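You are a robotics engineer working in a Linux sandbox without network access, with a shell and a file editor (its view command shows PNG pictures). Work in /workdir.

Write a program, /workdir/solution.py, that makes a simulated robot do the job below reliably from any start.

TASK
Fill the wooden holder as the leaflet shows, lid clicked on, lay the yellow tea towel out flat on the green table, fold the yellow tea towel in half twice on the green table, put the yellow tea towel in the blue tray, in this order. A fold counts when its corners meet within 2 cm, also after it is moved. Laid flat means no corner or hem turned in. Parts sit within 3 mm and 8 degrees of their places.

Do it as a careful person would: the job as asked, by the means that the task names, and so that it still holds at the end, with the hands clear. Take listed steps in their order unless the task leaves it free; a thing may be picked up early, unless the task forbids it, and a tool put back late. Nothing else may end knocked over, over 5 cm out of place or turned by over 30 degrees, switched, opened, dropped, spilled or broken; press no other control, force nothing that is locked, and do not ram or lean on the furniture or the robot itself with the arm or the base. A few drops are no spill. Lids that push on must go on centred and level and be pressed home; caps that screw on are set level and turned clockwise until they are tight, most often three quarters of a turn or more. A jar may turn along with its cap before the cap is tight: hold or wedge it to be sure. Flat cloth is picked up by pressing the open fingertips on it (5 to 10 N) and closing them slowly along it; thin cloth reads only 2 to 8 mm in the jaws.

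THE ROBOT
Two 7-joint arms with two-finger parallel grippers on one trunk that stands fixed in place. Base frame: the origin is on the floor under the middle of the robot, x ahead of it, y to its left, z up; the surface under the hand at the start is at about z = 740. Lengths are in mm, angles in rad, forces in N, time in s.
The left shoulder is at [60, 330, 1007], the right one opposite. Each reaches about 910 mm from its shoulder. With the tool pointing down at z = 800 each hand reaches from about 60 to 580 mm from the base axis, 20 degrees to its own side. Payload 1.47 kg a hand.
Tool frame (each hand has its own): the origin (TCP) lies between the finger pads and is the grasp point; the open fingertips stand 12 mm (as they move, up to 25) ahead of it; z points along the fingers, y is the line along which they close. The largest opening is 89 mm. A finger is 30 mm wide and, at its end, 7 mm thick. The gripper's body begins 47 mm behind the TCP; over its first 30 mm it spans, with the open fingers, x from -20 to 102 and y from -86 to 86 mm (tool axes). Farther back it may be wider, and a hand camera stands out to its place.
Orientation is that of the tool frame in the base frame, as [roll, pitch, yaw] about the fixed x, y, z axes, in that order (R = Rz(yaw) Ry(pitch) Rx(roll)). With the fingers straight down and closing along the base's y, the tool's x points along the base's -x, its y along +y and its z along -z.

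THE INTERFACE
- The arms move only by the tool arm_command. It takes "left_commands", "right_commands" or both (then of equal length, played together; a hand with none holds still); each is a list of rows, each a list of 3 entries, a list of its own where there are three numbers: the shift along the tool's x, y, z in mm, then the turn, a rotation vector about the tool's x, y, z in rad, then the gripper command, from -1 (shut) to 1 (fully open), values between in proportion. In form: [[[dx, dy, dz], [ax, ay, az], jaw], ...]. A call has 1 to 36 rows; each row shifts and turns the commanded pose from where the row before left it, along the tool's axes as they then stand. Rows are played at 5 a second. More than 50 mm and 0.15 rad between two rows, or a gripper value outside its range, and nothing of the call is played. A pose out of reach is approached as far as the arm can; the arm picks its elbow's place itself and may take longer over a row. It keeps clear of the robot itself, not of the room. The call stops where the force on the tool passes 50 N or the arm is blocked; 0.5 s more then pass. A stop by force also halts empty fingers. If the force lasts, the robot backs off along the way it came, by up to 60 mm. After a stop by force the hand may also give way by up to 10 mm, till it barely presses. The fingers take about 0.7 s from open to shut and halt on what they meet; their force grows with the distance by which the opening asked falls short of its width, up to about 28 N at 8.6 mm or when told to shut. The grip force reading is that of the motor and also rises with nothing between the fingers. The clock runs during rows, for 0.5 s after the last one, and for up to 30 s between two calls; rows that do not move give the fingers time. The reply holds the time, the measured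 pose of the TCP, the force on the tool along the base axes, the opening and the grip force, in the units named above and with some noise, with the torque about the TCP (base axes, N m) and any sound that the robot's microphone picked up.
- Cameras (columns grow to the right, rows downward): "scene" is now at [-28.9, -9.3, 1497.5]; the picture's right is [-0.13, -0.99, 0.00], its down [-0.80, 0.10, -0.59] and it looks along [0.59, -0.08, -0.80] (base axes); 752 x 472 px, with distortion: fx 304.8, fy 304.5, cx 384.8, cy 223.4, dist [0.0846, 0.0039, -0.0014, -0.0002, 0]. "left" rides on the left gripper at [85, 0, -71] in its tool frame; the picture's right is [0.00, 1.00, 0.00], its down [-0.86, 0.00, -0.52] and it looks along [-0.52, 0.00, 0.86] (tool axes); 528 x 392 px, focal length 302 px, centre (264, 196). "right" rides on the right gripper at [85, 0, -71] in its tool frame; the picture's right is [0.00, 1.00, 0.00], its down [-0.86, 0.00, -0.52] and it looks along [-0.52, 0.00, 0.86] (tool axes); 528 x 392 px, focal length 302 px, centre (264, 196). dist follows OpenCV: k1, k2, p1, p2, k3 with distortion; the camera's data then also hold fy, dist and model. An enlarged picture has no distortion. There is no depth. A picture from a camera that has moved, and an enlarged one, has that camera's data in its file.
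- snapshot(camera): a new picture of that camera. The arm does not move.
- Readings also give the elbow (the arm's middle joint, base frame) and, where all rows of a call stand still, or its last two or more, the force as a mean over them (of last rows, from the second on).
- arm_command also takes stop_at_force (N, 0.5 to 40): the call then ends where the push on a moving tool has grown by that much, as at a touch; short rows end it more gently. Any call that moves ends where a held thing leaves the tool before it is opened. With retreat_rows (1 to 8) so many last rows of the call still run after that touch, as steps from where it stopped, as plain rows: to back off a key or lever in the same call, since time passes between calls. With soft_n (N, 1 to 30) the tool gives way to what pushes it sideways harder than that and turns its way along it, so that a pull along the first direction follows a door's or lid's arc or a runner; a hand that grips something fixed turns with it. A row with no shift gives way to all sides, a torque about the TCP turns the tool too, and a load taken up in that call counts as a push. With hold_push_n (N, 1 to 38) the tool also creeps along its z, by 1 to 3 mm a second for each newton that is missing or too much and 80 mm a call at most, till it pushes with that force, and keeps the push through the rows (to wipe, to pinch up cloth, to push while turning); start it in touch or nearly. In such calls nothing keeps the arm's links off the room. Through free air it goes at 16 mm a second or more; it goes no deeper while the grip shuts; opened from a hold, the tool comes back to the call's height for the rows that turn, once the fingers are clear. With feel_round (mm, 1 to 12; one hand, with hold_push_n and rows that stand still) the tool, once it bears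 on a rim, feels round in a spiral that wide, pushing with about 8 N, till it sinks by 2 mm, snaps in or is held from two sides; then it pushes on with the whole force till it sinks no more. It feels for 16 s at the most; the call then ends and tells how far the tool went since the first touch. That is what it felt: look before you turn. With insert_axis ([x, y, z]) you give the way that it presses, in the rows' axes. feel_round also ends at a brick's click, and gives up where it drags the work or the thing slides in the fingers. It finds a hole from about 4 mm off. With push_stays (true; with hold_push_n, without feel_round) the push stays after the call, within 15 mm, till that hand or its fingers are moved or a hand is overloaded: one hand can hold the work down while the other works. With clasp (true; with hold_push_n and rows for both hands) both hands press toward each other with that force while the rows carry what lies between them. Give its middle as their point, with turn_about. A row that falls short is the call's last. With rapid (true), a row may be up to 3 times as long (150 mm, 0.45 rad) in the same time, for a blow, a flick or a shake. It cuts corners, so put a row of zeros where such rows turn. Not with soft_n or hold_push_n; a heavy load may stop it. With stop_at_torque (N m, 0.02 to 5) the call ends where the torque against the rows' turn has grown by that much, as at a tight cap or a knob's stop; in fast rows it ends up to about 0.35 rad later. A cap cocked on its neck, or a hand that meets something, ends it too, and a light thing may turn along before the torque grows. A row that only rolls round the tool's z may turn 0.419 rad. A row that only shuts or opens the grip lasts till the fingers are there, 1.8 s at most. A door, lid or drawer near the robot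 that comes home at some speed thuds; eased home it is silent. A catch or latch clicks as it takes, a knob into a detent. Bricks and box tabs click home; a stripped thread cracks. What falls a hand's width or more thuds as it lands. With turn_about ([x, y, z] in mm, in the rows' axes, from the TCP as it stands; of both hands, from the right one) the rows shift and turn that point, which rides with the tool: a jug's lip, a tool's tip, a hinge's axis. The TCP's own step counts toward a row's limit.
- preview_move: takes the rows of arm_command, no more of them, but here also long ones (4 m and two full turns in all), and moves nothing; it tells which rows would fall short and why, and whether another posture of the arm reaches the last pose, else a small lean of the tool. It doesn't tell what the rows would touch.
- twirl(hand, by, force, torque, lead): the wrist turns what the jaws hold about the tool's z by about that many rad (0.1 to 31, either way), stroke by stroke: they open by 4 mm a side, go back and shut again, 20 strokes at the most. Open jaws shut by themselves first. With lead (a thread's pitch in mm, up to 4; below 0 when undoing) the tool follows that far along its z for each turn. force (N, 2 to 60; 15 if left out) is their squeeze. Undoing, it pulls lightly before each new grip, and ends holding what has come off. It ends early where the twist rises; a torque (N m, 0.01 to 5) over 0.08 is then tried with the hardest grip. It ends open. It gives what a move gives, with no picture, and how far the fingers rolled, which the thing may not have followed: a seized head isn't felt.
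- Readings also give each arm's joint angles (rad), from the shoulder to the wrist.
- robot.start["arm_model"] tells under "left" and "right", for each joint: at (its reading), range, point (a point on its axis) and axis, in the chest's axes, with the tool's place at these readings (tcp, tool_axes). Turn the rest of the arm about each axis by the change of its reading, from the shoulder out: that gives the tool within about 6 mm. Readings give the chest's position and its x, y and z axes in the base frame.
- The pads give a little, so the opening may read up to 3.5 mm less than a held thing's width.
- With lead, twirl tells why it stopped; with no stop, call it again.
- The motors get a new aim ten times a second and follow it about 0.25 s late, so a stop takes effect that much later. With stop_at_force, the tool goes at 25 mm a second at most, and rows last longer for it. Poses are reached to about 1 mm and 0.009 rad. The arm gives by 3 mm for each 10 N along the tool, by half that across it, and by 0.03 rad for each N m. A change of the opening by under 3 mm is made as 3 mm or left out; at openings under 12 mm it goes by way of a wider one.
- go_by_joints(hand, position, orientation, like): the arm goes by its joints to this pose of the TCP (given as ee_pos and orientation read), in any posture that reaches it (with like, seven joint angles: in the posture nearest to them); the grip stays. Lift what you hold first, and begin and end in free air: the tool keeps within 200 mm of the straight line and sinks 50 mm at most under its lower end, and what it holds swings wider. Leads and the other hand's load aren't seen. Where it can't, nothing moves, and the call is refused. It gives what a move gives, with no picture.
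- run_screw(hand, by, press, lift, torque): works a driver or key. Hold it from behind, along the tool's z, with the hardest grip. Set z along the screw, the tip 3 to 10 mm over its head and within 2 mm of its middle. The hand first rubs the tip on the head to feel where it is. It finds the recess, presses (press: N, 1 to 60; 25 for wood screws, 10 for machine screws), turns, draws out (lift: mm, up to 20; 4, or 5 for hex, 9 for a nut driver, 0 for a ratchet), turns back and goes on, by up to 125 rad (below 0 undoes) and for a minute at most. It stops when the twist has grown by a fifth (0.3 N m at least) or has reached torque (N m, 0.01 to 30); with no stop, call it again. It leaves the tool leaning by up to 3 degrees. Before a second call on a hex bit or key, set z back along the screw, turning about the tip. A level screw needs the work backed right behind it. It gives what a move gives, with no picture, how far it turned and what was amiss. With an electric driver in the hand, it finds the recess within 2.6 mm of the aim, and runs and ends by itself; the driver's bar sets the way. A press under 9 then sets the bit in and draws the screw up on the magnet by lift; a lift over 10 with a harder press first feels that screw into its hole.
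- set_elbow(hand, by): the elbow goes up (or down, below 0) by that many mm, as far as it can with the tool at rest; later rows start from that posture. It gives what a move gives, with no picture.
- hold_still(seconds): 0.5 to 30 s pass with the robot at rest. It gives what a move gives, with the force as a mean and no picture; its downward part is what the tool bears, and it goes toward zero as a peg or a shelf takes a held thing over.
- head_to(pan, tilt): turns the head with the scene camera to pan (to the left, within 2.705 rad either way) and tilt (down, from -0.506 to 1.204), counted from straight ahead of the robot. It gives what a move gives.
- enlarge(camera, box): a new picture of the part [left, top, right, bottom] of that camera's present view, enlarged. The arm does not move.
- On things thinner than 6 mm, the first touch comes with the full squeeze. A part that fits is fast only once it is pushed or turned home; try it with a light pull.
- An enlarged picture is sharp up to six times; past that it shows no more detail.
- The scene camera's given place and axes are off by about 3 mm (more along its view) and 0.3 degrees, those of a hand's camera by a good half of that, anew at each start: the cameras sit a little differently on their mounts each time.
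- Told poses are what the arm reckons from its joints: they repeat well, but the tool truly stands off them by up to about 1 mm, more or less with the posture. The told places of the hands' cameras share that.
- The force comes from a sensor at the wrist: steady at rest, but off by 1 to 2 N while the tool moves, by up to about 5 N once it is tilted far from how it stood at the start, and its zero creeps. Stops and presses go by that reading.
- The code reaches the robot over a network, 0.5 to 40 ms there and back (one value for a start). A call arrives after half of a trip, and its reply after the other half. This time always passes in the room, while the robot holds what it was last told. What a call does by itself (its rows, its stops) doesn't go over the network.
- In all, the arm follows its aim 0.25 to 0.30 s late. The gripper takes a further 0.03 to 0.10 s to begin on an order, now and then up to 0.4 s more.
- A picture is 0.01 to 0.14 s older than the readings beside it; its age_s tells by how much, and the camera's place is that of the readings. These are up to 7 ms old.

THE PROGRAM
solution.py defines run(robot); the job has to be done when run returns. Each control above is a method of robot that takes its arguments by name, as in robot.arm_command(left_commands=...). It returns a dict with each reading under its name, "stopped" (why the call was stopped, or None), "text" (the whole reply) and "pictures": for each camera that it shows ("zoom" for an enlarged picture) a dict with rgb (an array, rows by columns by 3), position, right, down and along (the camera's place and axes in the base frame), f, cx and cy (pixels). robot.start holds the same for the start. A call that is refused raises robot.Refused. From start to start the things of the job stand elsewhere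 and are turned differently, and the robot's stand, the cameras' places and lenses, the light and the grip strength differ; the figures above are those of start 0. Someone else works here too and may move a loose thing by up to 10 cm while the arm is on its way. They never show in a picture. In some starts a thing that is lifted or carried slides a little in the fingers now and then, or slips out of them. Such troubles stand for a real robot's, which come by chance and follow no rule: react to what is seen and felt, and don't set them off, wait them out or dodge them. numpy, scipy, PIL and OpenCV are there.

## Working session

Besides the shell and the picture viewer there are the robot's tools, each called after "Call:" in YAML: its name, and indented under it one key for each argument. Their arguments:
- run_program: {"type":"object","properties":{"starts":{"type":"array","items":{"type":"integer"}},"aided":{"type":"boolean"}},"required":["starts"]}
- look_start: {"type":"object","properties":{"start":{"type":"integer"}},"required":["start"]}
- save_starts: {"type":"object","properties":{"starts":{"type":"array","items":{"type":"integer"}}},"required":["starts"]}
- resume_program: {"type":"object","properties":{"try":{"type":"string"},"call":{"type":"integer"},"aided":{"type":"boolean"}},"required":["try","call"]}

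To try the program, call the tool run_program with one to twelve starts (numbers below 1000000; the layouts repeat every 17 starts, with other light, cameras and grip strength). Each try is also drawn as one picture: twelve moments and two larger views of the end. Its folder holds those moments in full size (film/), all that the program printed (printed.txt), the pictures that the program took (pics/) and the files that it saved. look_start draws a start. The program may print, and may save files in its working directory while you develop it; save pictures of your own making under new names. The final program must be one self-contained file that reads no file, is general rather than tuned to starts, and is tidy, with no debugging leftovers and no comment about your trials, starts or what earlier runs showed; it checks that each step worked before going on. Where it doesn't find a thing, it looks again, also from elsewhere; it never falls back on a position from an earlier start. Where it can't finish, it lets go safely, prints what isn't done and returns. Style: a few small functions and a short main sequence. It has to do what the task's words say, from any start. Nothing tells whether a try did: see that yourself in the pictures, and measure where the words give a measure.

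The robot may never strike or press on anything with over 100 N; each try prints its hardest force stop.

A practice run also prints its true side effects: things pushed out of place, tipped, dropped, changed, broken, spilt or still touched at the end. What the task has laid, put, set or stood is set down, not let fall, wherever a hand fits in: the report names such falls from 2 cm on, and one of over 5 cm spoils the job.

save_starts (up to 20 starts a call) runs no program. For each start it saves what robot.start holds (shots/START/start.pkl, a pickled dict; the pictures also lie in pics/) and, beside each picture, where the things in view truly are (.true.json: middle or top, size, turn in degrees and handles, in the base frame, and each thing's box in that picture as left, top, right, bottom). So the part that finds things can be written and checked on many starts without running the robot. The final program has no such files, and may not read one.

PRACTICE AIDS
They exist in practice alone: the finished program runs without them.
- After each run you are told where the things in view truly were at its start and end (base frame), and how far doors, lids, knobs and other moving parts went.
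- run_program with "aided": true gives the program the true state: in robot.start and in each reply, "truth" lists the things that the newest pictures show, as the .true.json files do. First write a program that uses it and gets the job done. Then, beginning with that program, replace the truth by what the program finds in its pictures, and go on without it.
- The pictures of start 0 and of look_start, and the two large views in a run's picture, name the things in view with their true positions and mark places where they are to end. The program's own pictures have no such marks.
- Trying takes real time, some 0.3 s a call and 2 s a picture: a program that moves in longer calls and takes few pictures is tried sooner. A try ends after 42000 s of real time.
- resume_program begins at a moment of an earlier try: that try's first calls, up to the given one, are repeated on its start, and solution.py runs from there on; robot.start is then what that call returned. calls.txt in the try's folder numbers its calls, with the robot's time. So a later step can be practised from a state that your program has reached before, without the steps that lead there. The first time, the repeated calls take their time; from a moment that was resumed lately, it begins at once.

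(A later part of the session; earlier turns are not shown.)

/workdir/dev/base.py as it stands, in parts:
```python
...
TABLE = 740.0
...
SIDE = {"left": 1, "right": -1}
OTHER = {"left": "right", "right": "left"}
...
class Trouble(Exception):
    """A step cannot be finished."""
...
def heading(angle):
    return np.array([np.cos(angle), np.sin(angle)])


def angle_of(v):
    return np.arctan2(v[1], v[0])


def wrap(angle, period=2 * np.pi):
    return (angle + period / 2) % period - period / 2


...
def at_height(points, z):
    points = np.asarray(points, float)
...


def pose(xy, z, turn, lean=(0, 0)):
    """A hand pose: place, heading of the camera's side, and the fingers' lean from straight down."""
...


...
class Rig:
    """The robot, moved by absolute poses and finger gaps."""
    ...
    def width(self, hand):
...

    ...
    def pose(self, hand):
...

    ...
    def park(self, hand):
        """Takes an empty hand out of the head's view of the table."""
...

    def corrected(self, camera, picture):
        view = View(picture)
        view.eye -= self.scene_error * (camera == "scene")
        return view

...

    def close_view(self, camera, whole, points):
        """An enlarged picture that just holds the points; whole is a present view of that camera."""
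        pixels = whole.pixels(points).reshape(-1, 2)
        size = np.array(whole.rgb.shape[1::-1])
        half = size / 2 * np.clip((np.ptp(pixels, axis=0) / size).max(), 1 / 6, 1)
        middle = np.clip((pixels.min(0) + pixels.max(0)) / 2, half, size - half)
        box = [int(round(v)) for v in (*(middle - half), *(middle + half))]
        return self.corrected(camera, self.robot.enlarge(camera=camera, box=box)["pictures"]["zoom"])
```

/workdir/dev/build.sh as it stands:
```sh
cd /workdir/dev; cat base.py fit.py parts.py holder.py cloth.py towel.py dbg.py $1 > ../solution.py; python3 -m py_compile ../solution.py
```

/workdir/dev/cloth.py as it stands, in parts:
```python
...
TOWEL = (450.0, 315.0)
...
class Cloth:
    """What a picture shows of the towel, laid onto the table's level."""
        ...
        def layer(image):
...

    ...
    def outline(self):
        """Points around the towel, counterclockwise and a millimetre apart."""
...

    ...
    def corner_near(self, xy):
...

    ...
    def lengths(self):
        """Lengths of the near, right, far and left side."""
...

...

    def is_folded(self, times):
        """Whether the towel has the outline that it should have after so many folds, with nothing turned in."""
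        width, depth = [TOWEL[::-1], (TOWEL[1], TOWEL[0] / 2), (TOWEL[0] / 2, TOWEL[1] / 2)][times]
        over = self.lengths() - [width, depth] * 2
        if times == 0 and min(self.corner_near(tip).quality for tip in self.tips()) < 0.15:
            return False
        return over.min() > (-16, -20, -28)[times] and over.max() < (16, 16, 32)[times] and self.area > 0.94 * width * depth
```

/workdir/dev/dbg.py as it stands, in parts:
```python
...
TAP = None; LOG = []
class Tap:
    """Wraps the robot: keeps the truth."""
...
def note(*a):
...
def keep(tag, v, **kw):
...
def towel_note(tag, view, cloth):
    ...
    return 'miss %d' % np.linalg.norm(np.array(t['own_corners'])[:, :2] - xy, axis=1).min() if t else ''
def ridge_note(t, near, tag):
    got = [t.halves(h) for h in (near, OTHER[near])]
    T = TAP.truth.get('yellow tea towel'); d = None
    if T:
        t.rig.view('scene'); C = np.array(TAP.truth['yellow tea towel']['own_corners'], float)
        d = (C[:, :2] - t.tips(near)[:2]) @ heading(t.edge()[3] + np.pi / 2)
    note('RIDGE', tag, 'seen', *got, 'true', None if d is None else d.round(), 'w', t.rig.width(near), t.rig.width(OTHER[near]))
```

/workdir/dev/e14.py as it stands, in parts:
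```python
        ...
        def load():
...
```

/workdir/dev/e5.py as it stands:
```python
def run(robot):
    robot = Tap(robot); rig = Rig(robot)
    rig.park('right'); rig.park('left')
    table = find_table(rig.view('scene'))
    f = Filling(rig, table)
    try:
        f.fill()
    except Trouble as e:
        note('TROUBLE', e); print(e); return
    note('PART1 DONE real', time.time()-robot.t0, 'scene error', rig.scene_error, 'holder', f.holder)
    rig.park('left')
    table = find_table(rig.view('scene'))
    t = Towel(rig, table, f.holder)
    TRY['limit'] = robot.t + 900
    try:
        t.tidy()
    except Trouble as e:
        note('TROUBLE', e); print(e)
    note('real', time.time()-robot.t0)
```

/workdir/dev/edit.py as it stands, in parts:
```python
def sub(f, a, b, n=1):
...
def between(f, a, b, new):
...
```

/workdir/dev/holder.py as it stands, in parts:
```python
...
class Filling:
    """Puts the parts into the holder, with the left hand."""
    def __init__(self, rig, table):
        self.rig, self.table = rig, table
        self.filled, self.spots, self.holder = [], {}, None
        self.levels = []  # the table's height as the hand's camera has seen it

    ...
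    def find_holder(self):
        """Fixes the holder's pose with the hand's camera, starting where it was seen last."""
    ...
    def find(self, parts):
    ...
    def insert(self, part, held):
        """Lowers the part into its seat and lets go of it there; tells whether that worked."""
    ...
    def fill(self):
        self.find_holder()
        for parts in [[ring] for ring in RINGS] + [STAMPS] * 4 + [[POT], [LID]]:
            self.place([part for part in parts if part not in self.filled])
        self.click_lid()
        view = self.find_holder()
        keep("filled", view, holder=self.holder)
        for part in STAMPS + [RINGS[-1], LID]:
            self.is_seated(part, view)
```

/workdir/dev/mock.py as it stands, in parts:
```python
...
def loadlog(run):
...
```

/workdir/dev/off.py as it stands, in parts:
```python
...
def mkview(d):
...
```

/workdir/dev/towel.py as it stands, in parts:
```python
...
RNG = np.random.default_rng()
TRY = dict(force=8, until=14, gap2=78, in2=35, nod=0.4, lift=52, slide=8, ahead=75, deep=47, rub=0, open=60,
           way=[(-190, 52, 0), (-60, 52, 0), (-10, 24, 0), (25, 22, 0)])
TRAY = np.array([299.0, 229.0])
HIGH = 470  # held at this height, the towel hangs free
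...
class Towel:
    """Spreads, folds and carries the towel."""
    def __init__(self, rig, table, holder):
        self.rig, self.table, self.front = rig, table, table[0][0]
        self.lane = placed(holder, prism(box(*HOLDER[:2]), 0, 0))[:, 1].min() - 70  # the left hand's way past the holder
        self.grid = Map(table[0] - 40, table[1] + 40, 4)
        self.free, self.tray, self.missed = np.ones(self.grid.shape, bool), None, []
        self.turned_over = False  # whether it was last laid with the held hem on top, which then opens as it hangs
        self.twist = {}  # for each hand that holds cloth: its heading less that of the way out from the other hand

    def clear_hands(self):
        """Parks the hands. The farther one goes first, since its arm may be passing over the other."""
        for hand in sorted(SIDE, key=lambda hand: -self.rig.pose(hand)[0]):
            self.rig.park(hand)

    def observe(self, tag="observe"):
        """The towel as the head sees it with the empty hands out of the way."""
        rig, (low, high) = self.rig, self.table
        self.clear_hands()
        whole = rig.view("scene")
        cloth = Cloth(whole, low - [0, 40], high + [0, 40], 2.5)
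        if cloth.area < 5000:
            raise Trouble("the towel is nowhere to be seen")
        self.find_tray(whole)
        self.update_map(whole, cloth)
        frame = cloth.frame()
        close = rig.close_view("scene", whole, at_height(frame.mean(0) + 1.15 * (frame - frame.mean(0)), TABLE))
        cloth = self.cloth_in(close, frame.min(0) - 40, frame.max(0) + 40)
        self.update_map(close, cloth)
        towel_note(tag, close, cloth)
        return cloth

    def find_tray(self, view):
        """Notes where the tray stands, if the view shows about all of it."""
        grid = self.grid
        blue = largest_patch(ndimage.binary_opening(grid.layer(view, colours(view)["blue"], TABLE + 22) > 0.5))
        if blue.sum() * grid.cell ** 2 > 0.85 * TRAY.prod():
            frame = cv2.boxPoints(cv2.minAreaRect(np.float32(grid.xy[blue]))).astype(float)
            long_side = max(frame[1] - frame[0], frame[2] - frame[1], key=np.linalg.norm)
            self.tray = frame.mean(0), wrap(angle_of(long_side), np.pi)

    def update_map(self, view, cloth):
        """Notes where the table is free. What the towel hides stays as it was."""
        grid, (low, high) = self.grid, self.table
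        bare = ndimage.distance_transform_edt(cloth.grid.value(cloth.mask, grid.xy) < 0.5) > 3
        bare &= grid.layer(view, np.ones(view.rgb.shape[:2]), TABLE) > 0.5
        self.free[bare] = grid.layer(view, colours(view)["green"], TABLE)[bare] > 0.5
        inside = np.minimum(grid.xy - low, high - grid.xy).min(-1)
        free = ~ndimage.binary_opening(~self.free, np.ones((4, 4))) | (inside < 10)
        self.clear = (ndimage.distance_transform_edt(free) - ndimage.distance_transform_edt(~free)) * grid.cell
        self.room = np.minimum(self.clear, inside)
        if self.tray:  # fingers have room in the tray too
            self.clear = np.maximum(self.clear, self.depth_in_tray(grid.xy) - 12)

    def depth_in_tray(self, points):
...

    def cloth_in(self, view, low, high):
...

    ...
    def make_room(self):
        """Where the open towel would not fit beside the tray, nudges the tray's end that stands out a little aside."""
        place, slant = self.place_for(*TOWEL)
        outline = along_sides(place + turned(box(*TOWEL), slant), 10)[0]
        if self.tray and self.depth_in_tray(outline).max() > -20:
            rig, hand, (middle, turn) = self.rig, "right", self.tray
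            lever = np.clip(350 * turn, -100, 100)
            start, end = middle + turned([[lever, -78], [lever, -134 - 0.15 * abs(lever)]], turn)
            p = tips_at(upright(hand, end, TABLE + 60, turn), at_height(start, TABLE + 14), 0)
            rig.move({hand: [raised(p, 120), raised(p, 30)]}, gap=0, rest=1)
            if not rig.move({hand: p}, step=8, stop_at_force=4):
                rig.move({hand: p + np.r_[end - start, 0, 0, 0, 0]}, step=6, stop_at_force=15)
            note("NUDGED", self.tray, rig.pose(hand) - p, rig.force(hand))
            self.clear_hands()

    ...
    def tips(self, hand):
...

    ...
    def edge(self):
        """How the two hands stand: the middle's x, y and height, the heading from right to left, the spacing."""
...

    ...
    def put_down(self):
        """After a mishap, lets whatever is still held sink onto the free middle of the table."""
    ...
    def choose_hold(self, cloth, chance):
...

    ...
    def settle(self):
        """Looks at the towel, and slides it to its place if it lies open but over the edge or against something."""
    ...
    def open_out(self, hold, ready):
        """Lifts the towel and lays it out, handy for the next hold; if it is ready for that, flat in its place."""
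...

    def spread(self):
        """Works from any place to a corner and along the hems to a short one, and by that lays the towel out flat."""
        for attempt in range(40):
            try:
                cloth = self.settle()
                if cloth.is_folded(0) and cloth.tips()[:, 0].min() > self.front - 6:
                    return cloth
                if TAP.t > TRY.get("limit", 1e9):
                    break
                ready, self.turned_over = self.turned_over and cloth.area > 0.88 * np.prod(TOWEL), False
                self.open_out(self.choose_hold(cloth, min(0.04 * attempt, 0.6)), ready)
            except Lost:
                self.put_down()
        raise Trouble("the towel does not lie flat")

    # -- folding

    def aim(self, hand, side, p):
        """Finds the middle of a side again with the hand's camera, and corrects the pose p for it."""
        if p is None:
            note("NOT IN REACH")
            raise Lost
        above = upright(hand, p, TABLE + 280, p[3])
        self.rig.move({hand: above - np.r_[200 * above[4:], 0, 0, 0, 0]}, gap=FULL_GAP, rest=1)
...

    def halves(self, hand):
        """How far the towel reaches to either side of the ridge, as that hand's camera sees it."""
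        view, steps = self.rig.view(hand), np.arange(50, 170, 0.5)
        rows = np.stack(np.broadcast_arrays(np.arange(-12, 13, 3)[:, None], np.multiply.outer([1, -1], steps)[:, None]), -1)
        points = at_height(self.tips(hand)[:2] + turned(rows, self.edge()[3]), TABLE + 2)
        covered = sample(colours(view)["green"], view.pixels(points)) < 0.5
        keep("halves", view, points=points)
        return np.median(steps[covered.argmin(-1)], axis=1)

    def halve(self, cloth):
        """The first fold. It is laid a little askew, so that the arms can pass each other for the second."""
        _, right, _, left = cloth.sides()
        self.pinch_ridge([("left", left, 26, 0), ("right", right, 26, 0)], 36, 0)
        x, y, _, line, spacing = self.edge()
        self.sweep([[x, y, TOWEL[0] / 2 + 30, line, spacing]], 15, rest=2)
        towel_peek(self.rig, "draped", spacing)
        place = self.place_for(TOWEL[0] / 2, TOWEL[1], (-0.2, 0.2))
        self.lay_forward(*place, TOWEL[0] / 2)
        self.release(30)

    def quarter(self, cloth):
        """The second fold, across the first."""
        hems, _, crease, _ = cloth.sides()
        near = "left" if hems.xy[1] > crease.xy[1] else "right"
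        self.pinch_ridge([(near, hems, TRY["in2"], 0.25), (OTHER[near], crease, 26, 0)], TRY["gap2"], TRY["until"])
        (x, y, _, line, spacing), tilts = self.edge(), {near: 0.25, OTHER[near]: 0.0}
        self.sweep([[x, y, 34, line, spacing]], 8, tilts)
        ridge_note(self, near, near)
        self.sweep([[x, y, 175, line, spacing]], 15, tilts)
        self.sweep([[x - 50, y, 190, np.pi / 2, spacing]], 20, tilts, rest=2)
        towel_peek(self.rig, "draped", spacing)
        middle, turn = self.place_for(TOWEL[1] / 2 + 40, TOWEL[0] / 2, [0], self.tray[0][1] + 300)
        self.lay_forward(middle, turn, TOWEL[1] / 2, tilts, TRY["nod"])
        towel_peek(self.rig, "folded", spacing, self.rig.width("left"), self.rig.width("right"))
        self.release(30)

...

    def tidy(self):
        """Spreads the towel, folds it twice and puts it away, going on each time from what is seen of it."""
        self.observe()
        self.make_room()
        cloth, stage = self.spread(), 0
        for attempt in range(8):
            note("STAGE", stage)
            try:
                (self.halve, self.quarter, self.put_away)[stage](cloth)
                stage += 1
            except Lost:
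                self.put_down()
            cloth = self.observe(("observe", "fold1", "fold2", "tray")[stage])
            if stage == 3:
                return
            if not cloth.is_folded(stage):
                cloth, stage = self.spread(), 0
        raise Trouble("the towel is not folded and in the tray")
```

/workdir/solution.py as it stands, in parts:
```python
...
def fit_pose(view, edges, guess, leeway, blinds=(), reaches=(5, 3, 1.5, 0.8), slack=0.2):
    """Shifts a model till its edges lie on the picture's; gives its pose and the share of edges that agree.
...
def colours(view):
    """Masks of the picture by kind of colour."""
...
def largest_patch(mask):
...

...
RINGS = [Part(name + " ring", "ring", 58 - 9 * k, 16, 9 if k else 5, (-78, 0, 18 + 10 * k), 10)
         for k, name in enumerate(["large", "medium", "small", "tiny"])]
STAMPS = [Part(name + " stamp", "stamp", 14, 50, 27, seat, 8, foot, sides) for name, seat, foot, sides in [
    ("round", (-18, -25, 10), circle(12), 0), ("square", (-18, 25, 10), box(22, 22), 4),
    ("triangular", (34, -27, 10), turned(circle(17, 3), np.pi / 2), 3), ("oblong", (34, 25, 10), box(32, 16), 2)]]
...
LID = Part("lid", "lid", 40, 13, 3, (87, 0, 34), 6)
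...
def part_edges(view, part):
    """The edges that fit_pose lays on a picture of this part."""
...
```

```bash
cd /workdir/dev; cp towel.py towel7.py; cat m13.py; cat > /tmp/t10.py <<'EOF'
import sys; sys.path.insert(0,'/workdir/dev')
from m13 import *
for run in ['039_start85','039_start88','039_start92','039_start97','040_start92','041_start92']:
    L=loadlog(run)
    for d in L:
        if d['tag'] in('tray',):
            v=mkview(d); c=Cloth(v,d['low'],d['high'])
            import glob,json,pickle
            print(run, c.area, c.lengths(), c.tips().round().tolist(), d['truth'])
EOF
python3 /tmp/t10.py; ls /workdir/runs/041_start92 /workdir/runs/041_start92/pics; tail -5 /workdir/runs/041_start92/calls.txt
```

```text
from off import *
def draw_cloth(v,c,truth=None,res=1.25,text=''):
    g=c.grid; im=np.uint8(np.nan_to_num(sample(v.rgb,v.pixels(at_height(g.xy,741)))))[...,::-1].copy()
    pts=g.xy[c.mask]
    def px(p): return tuple(int(x) for x in ((np.array(p[:2])-g.low)/g.cell)[::-1].round())
    if len(pts)<10: return im[::-1,::-1].copy()
    for p in c.outline()[::3]: cv2.circle(im,px(p),0,(255,0,255),-1)
    for k in c.corners: cv2.line(im,px(k.xy),px(k.xy+18*heading(k.outward)),(0,0,255) if k.quality>.4 else (255,0,0),2)
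    if truth is not None:
        for p in truth: cv2.circle(im,px(p),5,(0,0,0),1)
    lo=np.maximum(((pts.min(0)-50-g.low)/g.cell).astype(int),0); hi=((pts.max(0)+50-g.low)/g.cell).astype(int)
    im=im[lo[0]:hi[0],lo[1]:hi[1]][::-1,::-1].copy()
    for k in c.corners:
        if k.quality>.1:
            u,w=px(k.xy+25*heading(k.outward)); cv2.putText(im,f'{k.quality:.2f}'[1:],(im.shape[1]-1-(u-lo[1])-12,im.shape[0]-1-(w-lo[0])+4),0,.45,(255,255,255),1)
    cv2.putText(im,text,(3,14),0,.5,(255,255,255),1)
    return im
def sheet(ims,cols,out='/workdir/view/m.png',k=1.0):
    ims=[cv2.resize(i,None,fx=k,fy=k,interpolation=cv2.INTER_AREA) for i in ims]; rows=[]
    for i in range(0,len(ims),cols):
        r=ims[i:i+cols]; H=max(x.shape[0] for x in r); rows.append(np.hstack([np.pad(x,((0,H-x.shape[0]+3),(0,3),(0,0))) for x in r]))
    W=max(r.shape[1] for r in rows); cv2.imwrite(out,np.vstack([np.pad(r,((0,0),(0,W-r.shape[1]),(0,0))) for r in rows]))
if __name__=='__main__':
    ims=[]
    for run in ('008_start8','008_start12'):
        for d in loadlog(run):
            if d['tag'] in('released zoom','flat zoom','pile','corner','tip'):
                v=mkview(d); t0=time.time(); c=Cloth(v,(280,-400),(900,450)); T=np.array(d['truth']['own_corners'])
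                print(d['tag'],round(time.time()-t0,2),[(round(k.quality,2),int(np.linalg.norm(T[:,:2]-k.xy,axis=1).min()),k.faults) for k in c.corners if k.quality>.12])
                ims.append(draw_cloth(v,c,T))
    sheet(ims,5)
039_start85 29135.9375 [124.24 216.29  78.64 212.9 ] [[484.0, -411.0], [534.0, -525.0], [720.0, -416.0], [687.0, -345.0]] {'name': 'yellow tea towel', 'centre': [599.0, -427.0, 755.0], 'corners': [[704.0, -407.0, 760.0], [679.0, -332.0, 748.0], [478.0, -413.0, 764.0], [517.0, -507.0, 763.0]], 'top_z': 783.0, 'own_corners': [[686.0, -336.0, 747.0], [659.0, -334.0, 769.0], [649.0, -330.0, 780.0], [679.0, -332.0, 748.0]], 'lies_open': 0.19}
039_start88 28973.4375 [127.93 210.45 143.2  203.2 ] [[372.0, -441.0], [406.0, -564.0], [615.0, -541.0], [572.0, -404.0]] {'name': 'yellow tea towel', 'centre': [490.0, -477.0, 755.0], 'corners': [[599.0, -525.0, 760.0], [564.0, -383.0, 745.0], [372.0, -433.0, 745.0], [397.0, -546.0, 760.0]], 'top_z': 789.0, 'own_corners': [[564.0, -394.0, 755.0], [564.0, -383.0, 745.0], [561.0, -385.0, 748.0], [564.0, -386.0, 749.0]], 'lies_open': 0.18}
039_start92 26909.375 [140.57 204.42 105.65 206.5 ] [[455.0, -271.0], [465.0, -411.0], [669.0, -388.0], [661.0, -283.0]] {'name': 'yellow tea towel', 'centre': [543.0, -341.0, 756.0], 'corners': [[656.0, -279.0, 745.0], [449.0, -267.0, 747.0], [454.0, -405.0, 758.0], [620.0, -416.0, 745.0]], 'top_z': 792.0, 'own_corners': [[455.0, -263.0, 746.0], [449.0, -267.0, 747.0], [448.0, -270.0, 752.0], [457.0, -266.0, 745.0]], 'lies_open': 0.19}
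039_start97 28346.875 [136.31 204.73 126.8  186.78] [[517.0, -312.0], [581.0, -433.0], [768.0, -350.0], [692.0, -248.0]] {'name': 'yellow tea towel', 'centre': [632.0, -342.0, 757.0], 'corners': [[744.0, -345.0, 761.0], [681.0, -239.0, 749.0], [515.0, -309.0, 745.0], [579.0, -429.0, 746.0]], 'top_z': 789.0, 'own_corners': [[682.0, -245.0, 758.0], [681.0, -242.0, 746.0], [681.0, -239.0, 749.0], [680.0, -242.0, 755.0]], 'lies_open': 0.18}
040_start92 33717.1875 [144.8  202.14 166.05 211.31] [[444.0, -285.0], [451.0, -429.0], [650.0, -464.0], [655.0, -298.0]] {'name': 'yellow tea towel', 'centre': [541.0, -373.0, 756.0], 'corners': [[646.0, -293.0, 745.0], [439.0, -281.0, 745.0], [446.0, -430.0, 764.0], [622.0, -456.0, 756.0]], 'top_z': 792.0, 'own_corners': [[444.0, -309.0, 745.0], [439.0, -281.0, 745.0], [450.0, -280.0, 746.0], [438.0, -342.0, 745.0]], 'lies_open': 0.22}
041_start92 37601.5625 [170.74 205.64 139.91 221.43] [[441.0, -282.0], [451.0, -453.0], [656.0, -434.0], [662.0, -295.0]] {'name': 'yellow tea towel', 'centre': [538.0, -367.0, 755.0], 'corners': [[622.0, -431.0, 752.0], [653.0, -289.0, 749.0], [437.0, -278.0, 745.0], [440.0, -443.0, 760.0]], 'top_z': 783.0, 'own_corners': [[449.0, -292.0, 745.0], [437.0, -278.0, 745.0], [449.0, -273.0, 745.0], [443.0, -329.0, 745.0]], 'lies_open': 0.24}
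/workdir/runs/041_start92:
calls.txt
film
film.png
log.pkl
notes.txt
pics
printed.txt
solution.py

/workdir/runs/041_start92/pics:
426_zoom.json
426_zoom.png
427_scene.json
427_scene.png
428_scene.json
428_scene.png
429_zoom.json
429_zoom.png
431_right.json
431_right.png
439_scene.json
439_scene.png
440_zoom.json
440_zoom.png
442_scene.json
442_scene.png
443_zoom.json
443_zoom.png
450_scene.json
450_scene.png
451_zoom.json
451_zoom.png
396 687.3 s arm_command
397 688.3 s arm_command
398 689.9 s go_by_joints
399 689.9 s snapshot
400 690.1 s enlarge
```

```bash
cd /workdir/dev; cat > /tmp/ed1.py <<'EOF'
import sys; sys.path.insert(0,'/workdir/dev')
from edit import *
import os; os.chdir('/workdir/dev')
# seek
sub('base.py','''    def close_view(self, camera, whole, points):''','''    def seek(self, find, name):
        """The head's view and what find makes of it. While that is None, the head turns and looks again."""
        pan, tilt = self.robot.start["head pan, tilt"]
        for aside, down in [(0.4, 0), (-0.4, 0), (0, 0.2), (0, 0), (0, 0)]:
            view = self.view("scene")
            if (found := find(view)) is not None:
                return view, found
            self.state = self.robot.head_to(pan=pan + aside, tilt=min(tilt + down, 1.2))
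        raise Trouble(f"the {name} is nowhere to be seen")

    def close_view(self, camera, whole, points):''')
sub('base.py','''    def corrected(self, camera, picture):''','''    def clear_hands(self):
        """Parks the hands. The farther one goes first, since its arm may be passing over the other."""
        for hand in sorted(SIDE, key=lambda hand: -self.pose(hand)[0]):
            self.park(hand)

    def corrected(self, camera, picture):''')
between('towel.py','    def clear_hands(self):','    def update_map(','''    def observe(self, tag="observe"):
        """The towel as the head sees it with the empty hands out of the way."""
        rig = self.rig
        rig.clear_hands()
        whole, cloth = rig.seek(self.spot_cloth, "towel")
        self.tray = self.spot_tray(whole) or self.tray or rig.seek(self.spot_tray, "tray")[1]
        self.update_map(whole, cloth)
        frame = cloth.frame()
        close = rig.close_view("scene", whole, at_height(frame.mean(0) + 1.15 * (frame - frame.mean(0)), TABLE))
        cloth = self.cloth_in(close, frame.min(0) - 40, frame.max(0) + 40)
        self.update_map(close, cloth)
        towel_note(tag, close, cloth)
        return cloth

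    def spot_cloth(self, view):
        cloth = Cloth(view, self.table[0] - [0, 40], self.table[1] + [0, 40], 2.5)
        return cloth if cloth.area > 5000 else None

    def spot_tray(self, view):
        """The tray's middle and heading, if the view shows about all of it."""
        grid = self.grid
        blue = largest_patch(ndimage.binary_opening(grid.layer(view, colours(view)["blue"], TABLE + 22) > 0.5))
        if blue.sum() * grid.cell ** 2 < 0.85 * TRAY.prod():
            return None
        frame = cv2.boxPoints(cv2.minAreaRect(np.float32(grid.xy[blue]))).astype(float)
        long_side = max(frame[1] - frame[0], frame[2] - frame[1], key=np.linalg.norm)
        return frame.mean(0), wrap(angle_of(long_side), np.pi)

''')
sub('towel.py','''        self.room = np.minimum(self.clear, inside)
        if self.tray:  # fingers have room in the tray too
            self.clear = np.maximum(self.clear, self.depth_in_tray(grid.xy) - 12)
''','''        self.room = np.minimum(self.clear, inside)
        self.clear = np.maximum(self.clear, self.depth_in_tray(grid.xy) - 12)  # fingers have room in the tray too
''')
sub('towel.py','if self.tray and self.depth_in_tray(outline).max() > -20:','if self.depth_in_tray(outline).max() > -20:')
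sub('towel.py','''            self.clear_hands()

    # -- holding''','''            rig.park(hand)

    # -- holding''')
between('towel.py','    def halves(self, hand):','    def halve(self, cloth):','')
sub('towel.py','''        ridge_note(self, near, near)
''','''        ridge_note(self, near, near)
''')
between('dbg.py','def ridge_note','',"""def ridge_note(t, near, tag):
    T = TAP.truth.get('yellow tea towel'); d = None
    if T:
        t.rig.view('scene'); C = np.array(TAP.truth['yellow tea towel']['own_corners'], float)
        d = (C[:, :2] - t.tips(near)[:2]) @ heading(t.edge()[3] + np.pi / 2)
    note('RIDGE', tag, 'true', None if d is None else d.round(), 'w', t.rig.width(near), t.rig.width(OTHER[near]))
""")
between('towel.py','TRY = dict(','TRAY = np','''TRY = dict(force=8, until=14, gap2=78, in2=35, nod=0.4, lift=52, slide=8, ahead=75, deep=47, rub=4, open=78,
           way=[(-190, 52, 0), (-60, 52, 0), (-10, 24, 0), (50, 20, 0)])
''')
between('towel.py','    def tidy(self):','','''    def is_put_away(self, cloth):
        """Whether the towel is in the tray and has kept its folded size. Its top seems farther from the head than it is."""
        note("in tray?", self.depth_in_tray(cloth.outline()).min(), cloth.area)
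        return self.depth_in_tray(cloth.outline()).min() > -25 and 24000 < cloth.area < 44000

    def tidy(self):
        """Spreads the towel, folds it twice and puts it away, going on each time from what is seen of it."""
        self.observe()
        self.make_room()
        cloth = self.spread()
        for _ in range(16):
            note("STAGE", self.stage)
            try:
                (self.halve, self.quarter, self.put_away)[self.stage - 1](cloth)
                self.stage += 1
            except Lost:
                self.put_down()
            cloth = self.observe(("observe", "fold1", "fold2", "tray")[self.stage - 1])
            if self.stage == 4 and self.is_put_away(cloth):
                return
            if self.stage == 4 or not cloth.is_folded(self.stage - 1):
                cloth = self.spread()
        raise Trouble("the towel does not take its folds")
''')
between('towel.py','    def spread(self):','    # -- folding','''    def spread(self):
        """Works from any place to a corner and along the hems to a short one, and by that lays the towel out flat."""
        self.stage = 0
        for attempt in range(self.rounds):
            try:
                cloth = self.settle()
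                if cloth.is_folded(0) and cloth.tips()[:, 0].min() > self.front - 6:
                    self.stage, self.rounds = 1, self.rounds - attempt
                    return cloth
                if TAP.t > TRY.get("limit", 1e9):
                    break
                ready, self.turned_over = self.turned_over and cloth.area > 0.88 * np.prod(TOWEL), False
                self.open_out(self.choose_hold(cloth, min(0.04 * attempt, 0.6)), ready)
            except Lost:
                self.put_down()
        raise Trouble("the towel does not lie flat")

''')
sub('towel.py','''        self.twist = {}  # for each''','''        self.stage = 0  # how many are done of: laid flat, folded once, folded twice, put away
        self.rounds = 50  # how many more times it may be lifted to spread it
        self.twist = {}  # for each''')
between('cloth.py','    def is_folded(self, times):','','''    def is_folded(self, times):
        """Whether the towel has the outline that it should have after so many folds, with nothing turned in.

        Corners that miss each other by 2 cm make the hems' side that much longer, or a folded side half as much.
        """
        if times == 0 and min(self.corner_near(tip).quality for tip in self.tips()) < 0.15:
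            return False
        least, most = np.array([[(299, 434, 299, 434), (331, 466, 331, 466)], [(299, 210, 288, 210), (329, 234, 329, 234)],
                                [(200, 143, 200, 143), (236, 170, 236, 170)]][times])
        return (least < self.lengths()).all() and (self.lengths() < most).all() and self.area > 0.94 * np.prod(TOWEL) / 2 ** times
''')
between('holder.py','''        view = self.find_holder()
        keep("filled"''','','''        self.check()

    def check(self):
        """Makes sure that the parts which show from above are in their seats."""
        view = self.find_holder()
        keep("filled", view, holder=self.holder)
        for part in STAMPS + [RINGS[-1], LID]:
            seat = self.seat(part)
            p, share = fit_pose(view, part_edges(view, part), seat, [3, 3, 0, 0.1 * bool(part.sides), 0, 0], slack=0.4)
            note("check", part.name, p - seat, share)
            if share < 0.45 or np.linalg.norm((p - seat)[:2]) > 3.5:
                self.doubtful.add(part.name)
''')
sub('holder.py','''        self.levels = []  #''','''        self.doubtful = set()  # names of parts that were put in but do not show in their seats
        self.levels = []  #''')
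open('e5.py','w').write('''def run(robot):
    robot = Tap(robot); rig = Rig(robot)
    rig.clear_hands()
    table = rig.seek(find_table, "green table")[1]
    f = Filling(rig, table)
    try:
        f.fill()
    except Trouble as e:
        note('TROUBLE', e); print(e); return
    note('PART1 DONE real', time.time()-robot.t0, 'scene error', rig.scene_error, 'holder', f.holder, f.doubtful)
    rig.clear_hands()
    table = rig.seek(find_table, "green table")[1]
    t = Towel(rig, table, f.holder)
    TRY['limit'] = robot.t + 1200
    TRY['deep'] = int(RNG.choice([47, 54])); note('VARIANT', TRY['deep'])
    try:
        t.tidy()
    except Trouble as e:
        note('TROUBLE', e); print(e)
    rig.clear_hands()
    note('real', time.time()-robot.t0)
''')
EOF
python3 /tmp/ed1.py; sh build.sh e5.py; grep -n "clear_hands\|find_tray" ../solution.py; python3 -c "
import pickle; s=pickle.load(open('/workdir/shots/8/start.pkl','rb')); print(list(s))"; python3 -m pyflakes ../solution.py 2>&1 | head
```

```text
231:    def clear_hands(self):
1305:        rig.clear_hands()
1840:    rig.clear_hands()
1848:    rig.clear_hands()
1857:    rig.clear_hands()
['stopped', 'text', 'time', 'left_ee_pos', 'left_orientation', 'left_contact_force', 'left_torque', 'left_grip_width', 'left_grip_force', 'left_joint angles', 'left_elbow', 'right_ee_pos', 'right_orientation', 'right_contact_force', 'right_torque', 'right_grip_width', 'right_grip_force', 'right_joint angles', 'right_elbow', 'chest position', 'chest axes', 'head pan, tilt', 'pictures', 'arm_model']
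python3.13: No module named pyflakes
```

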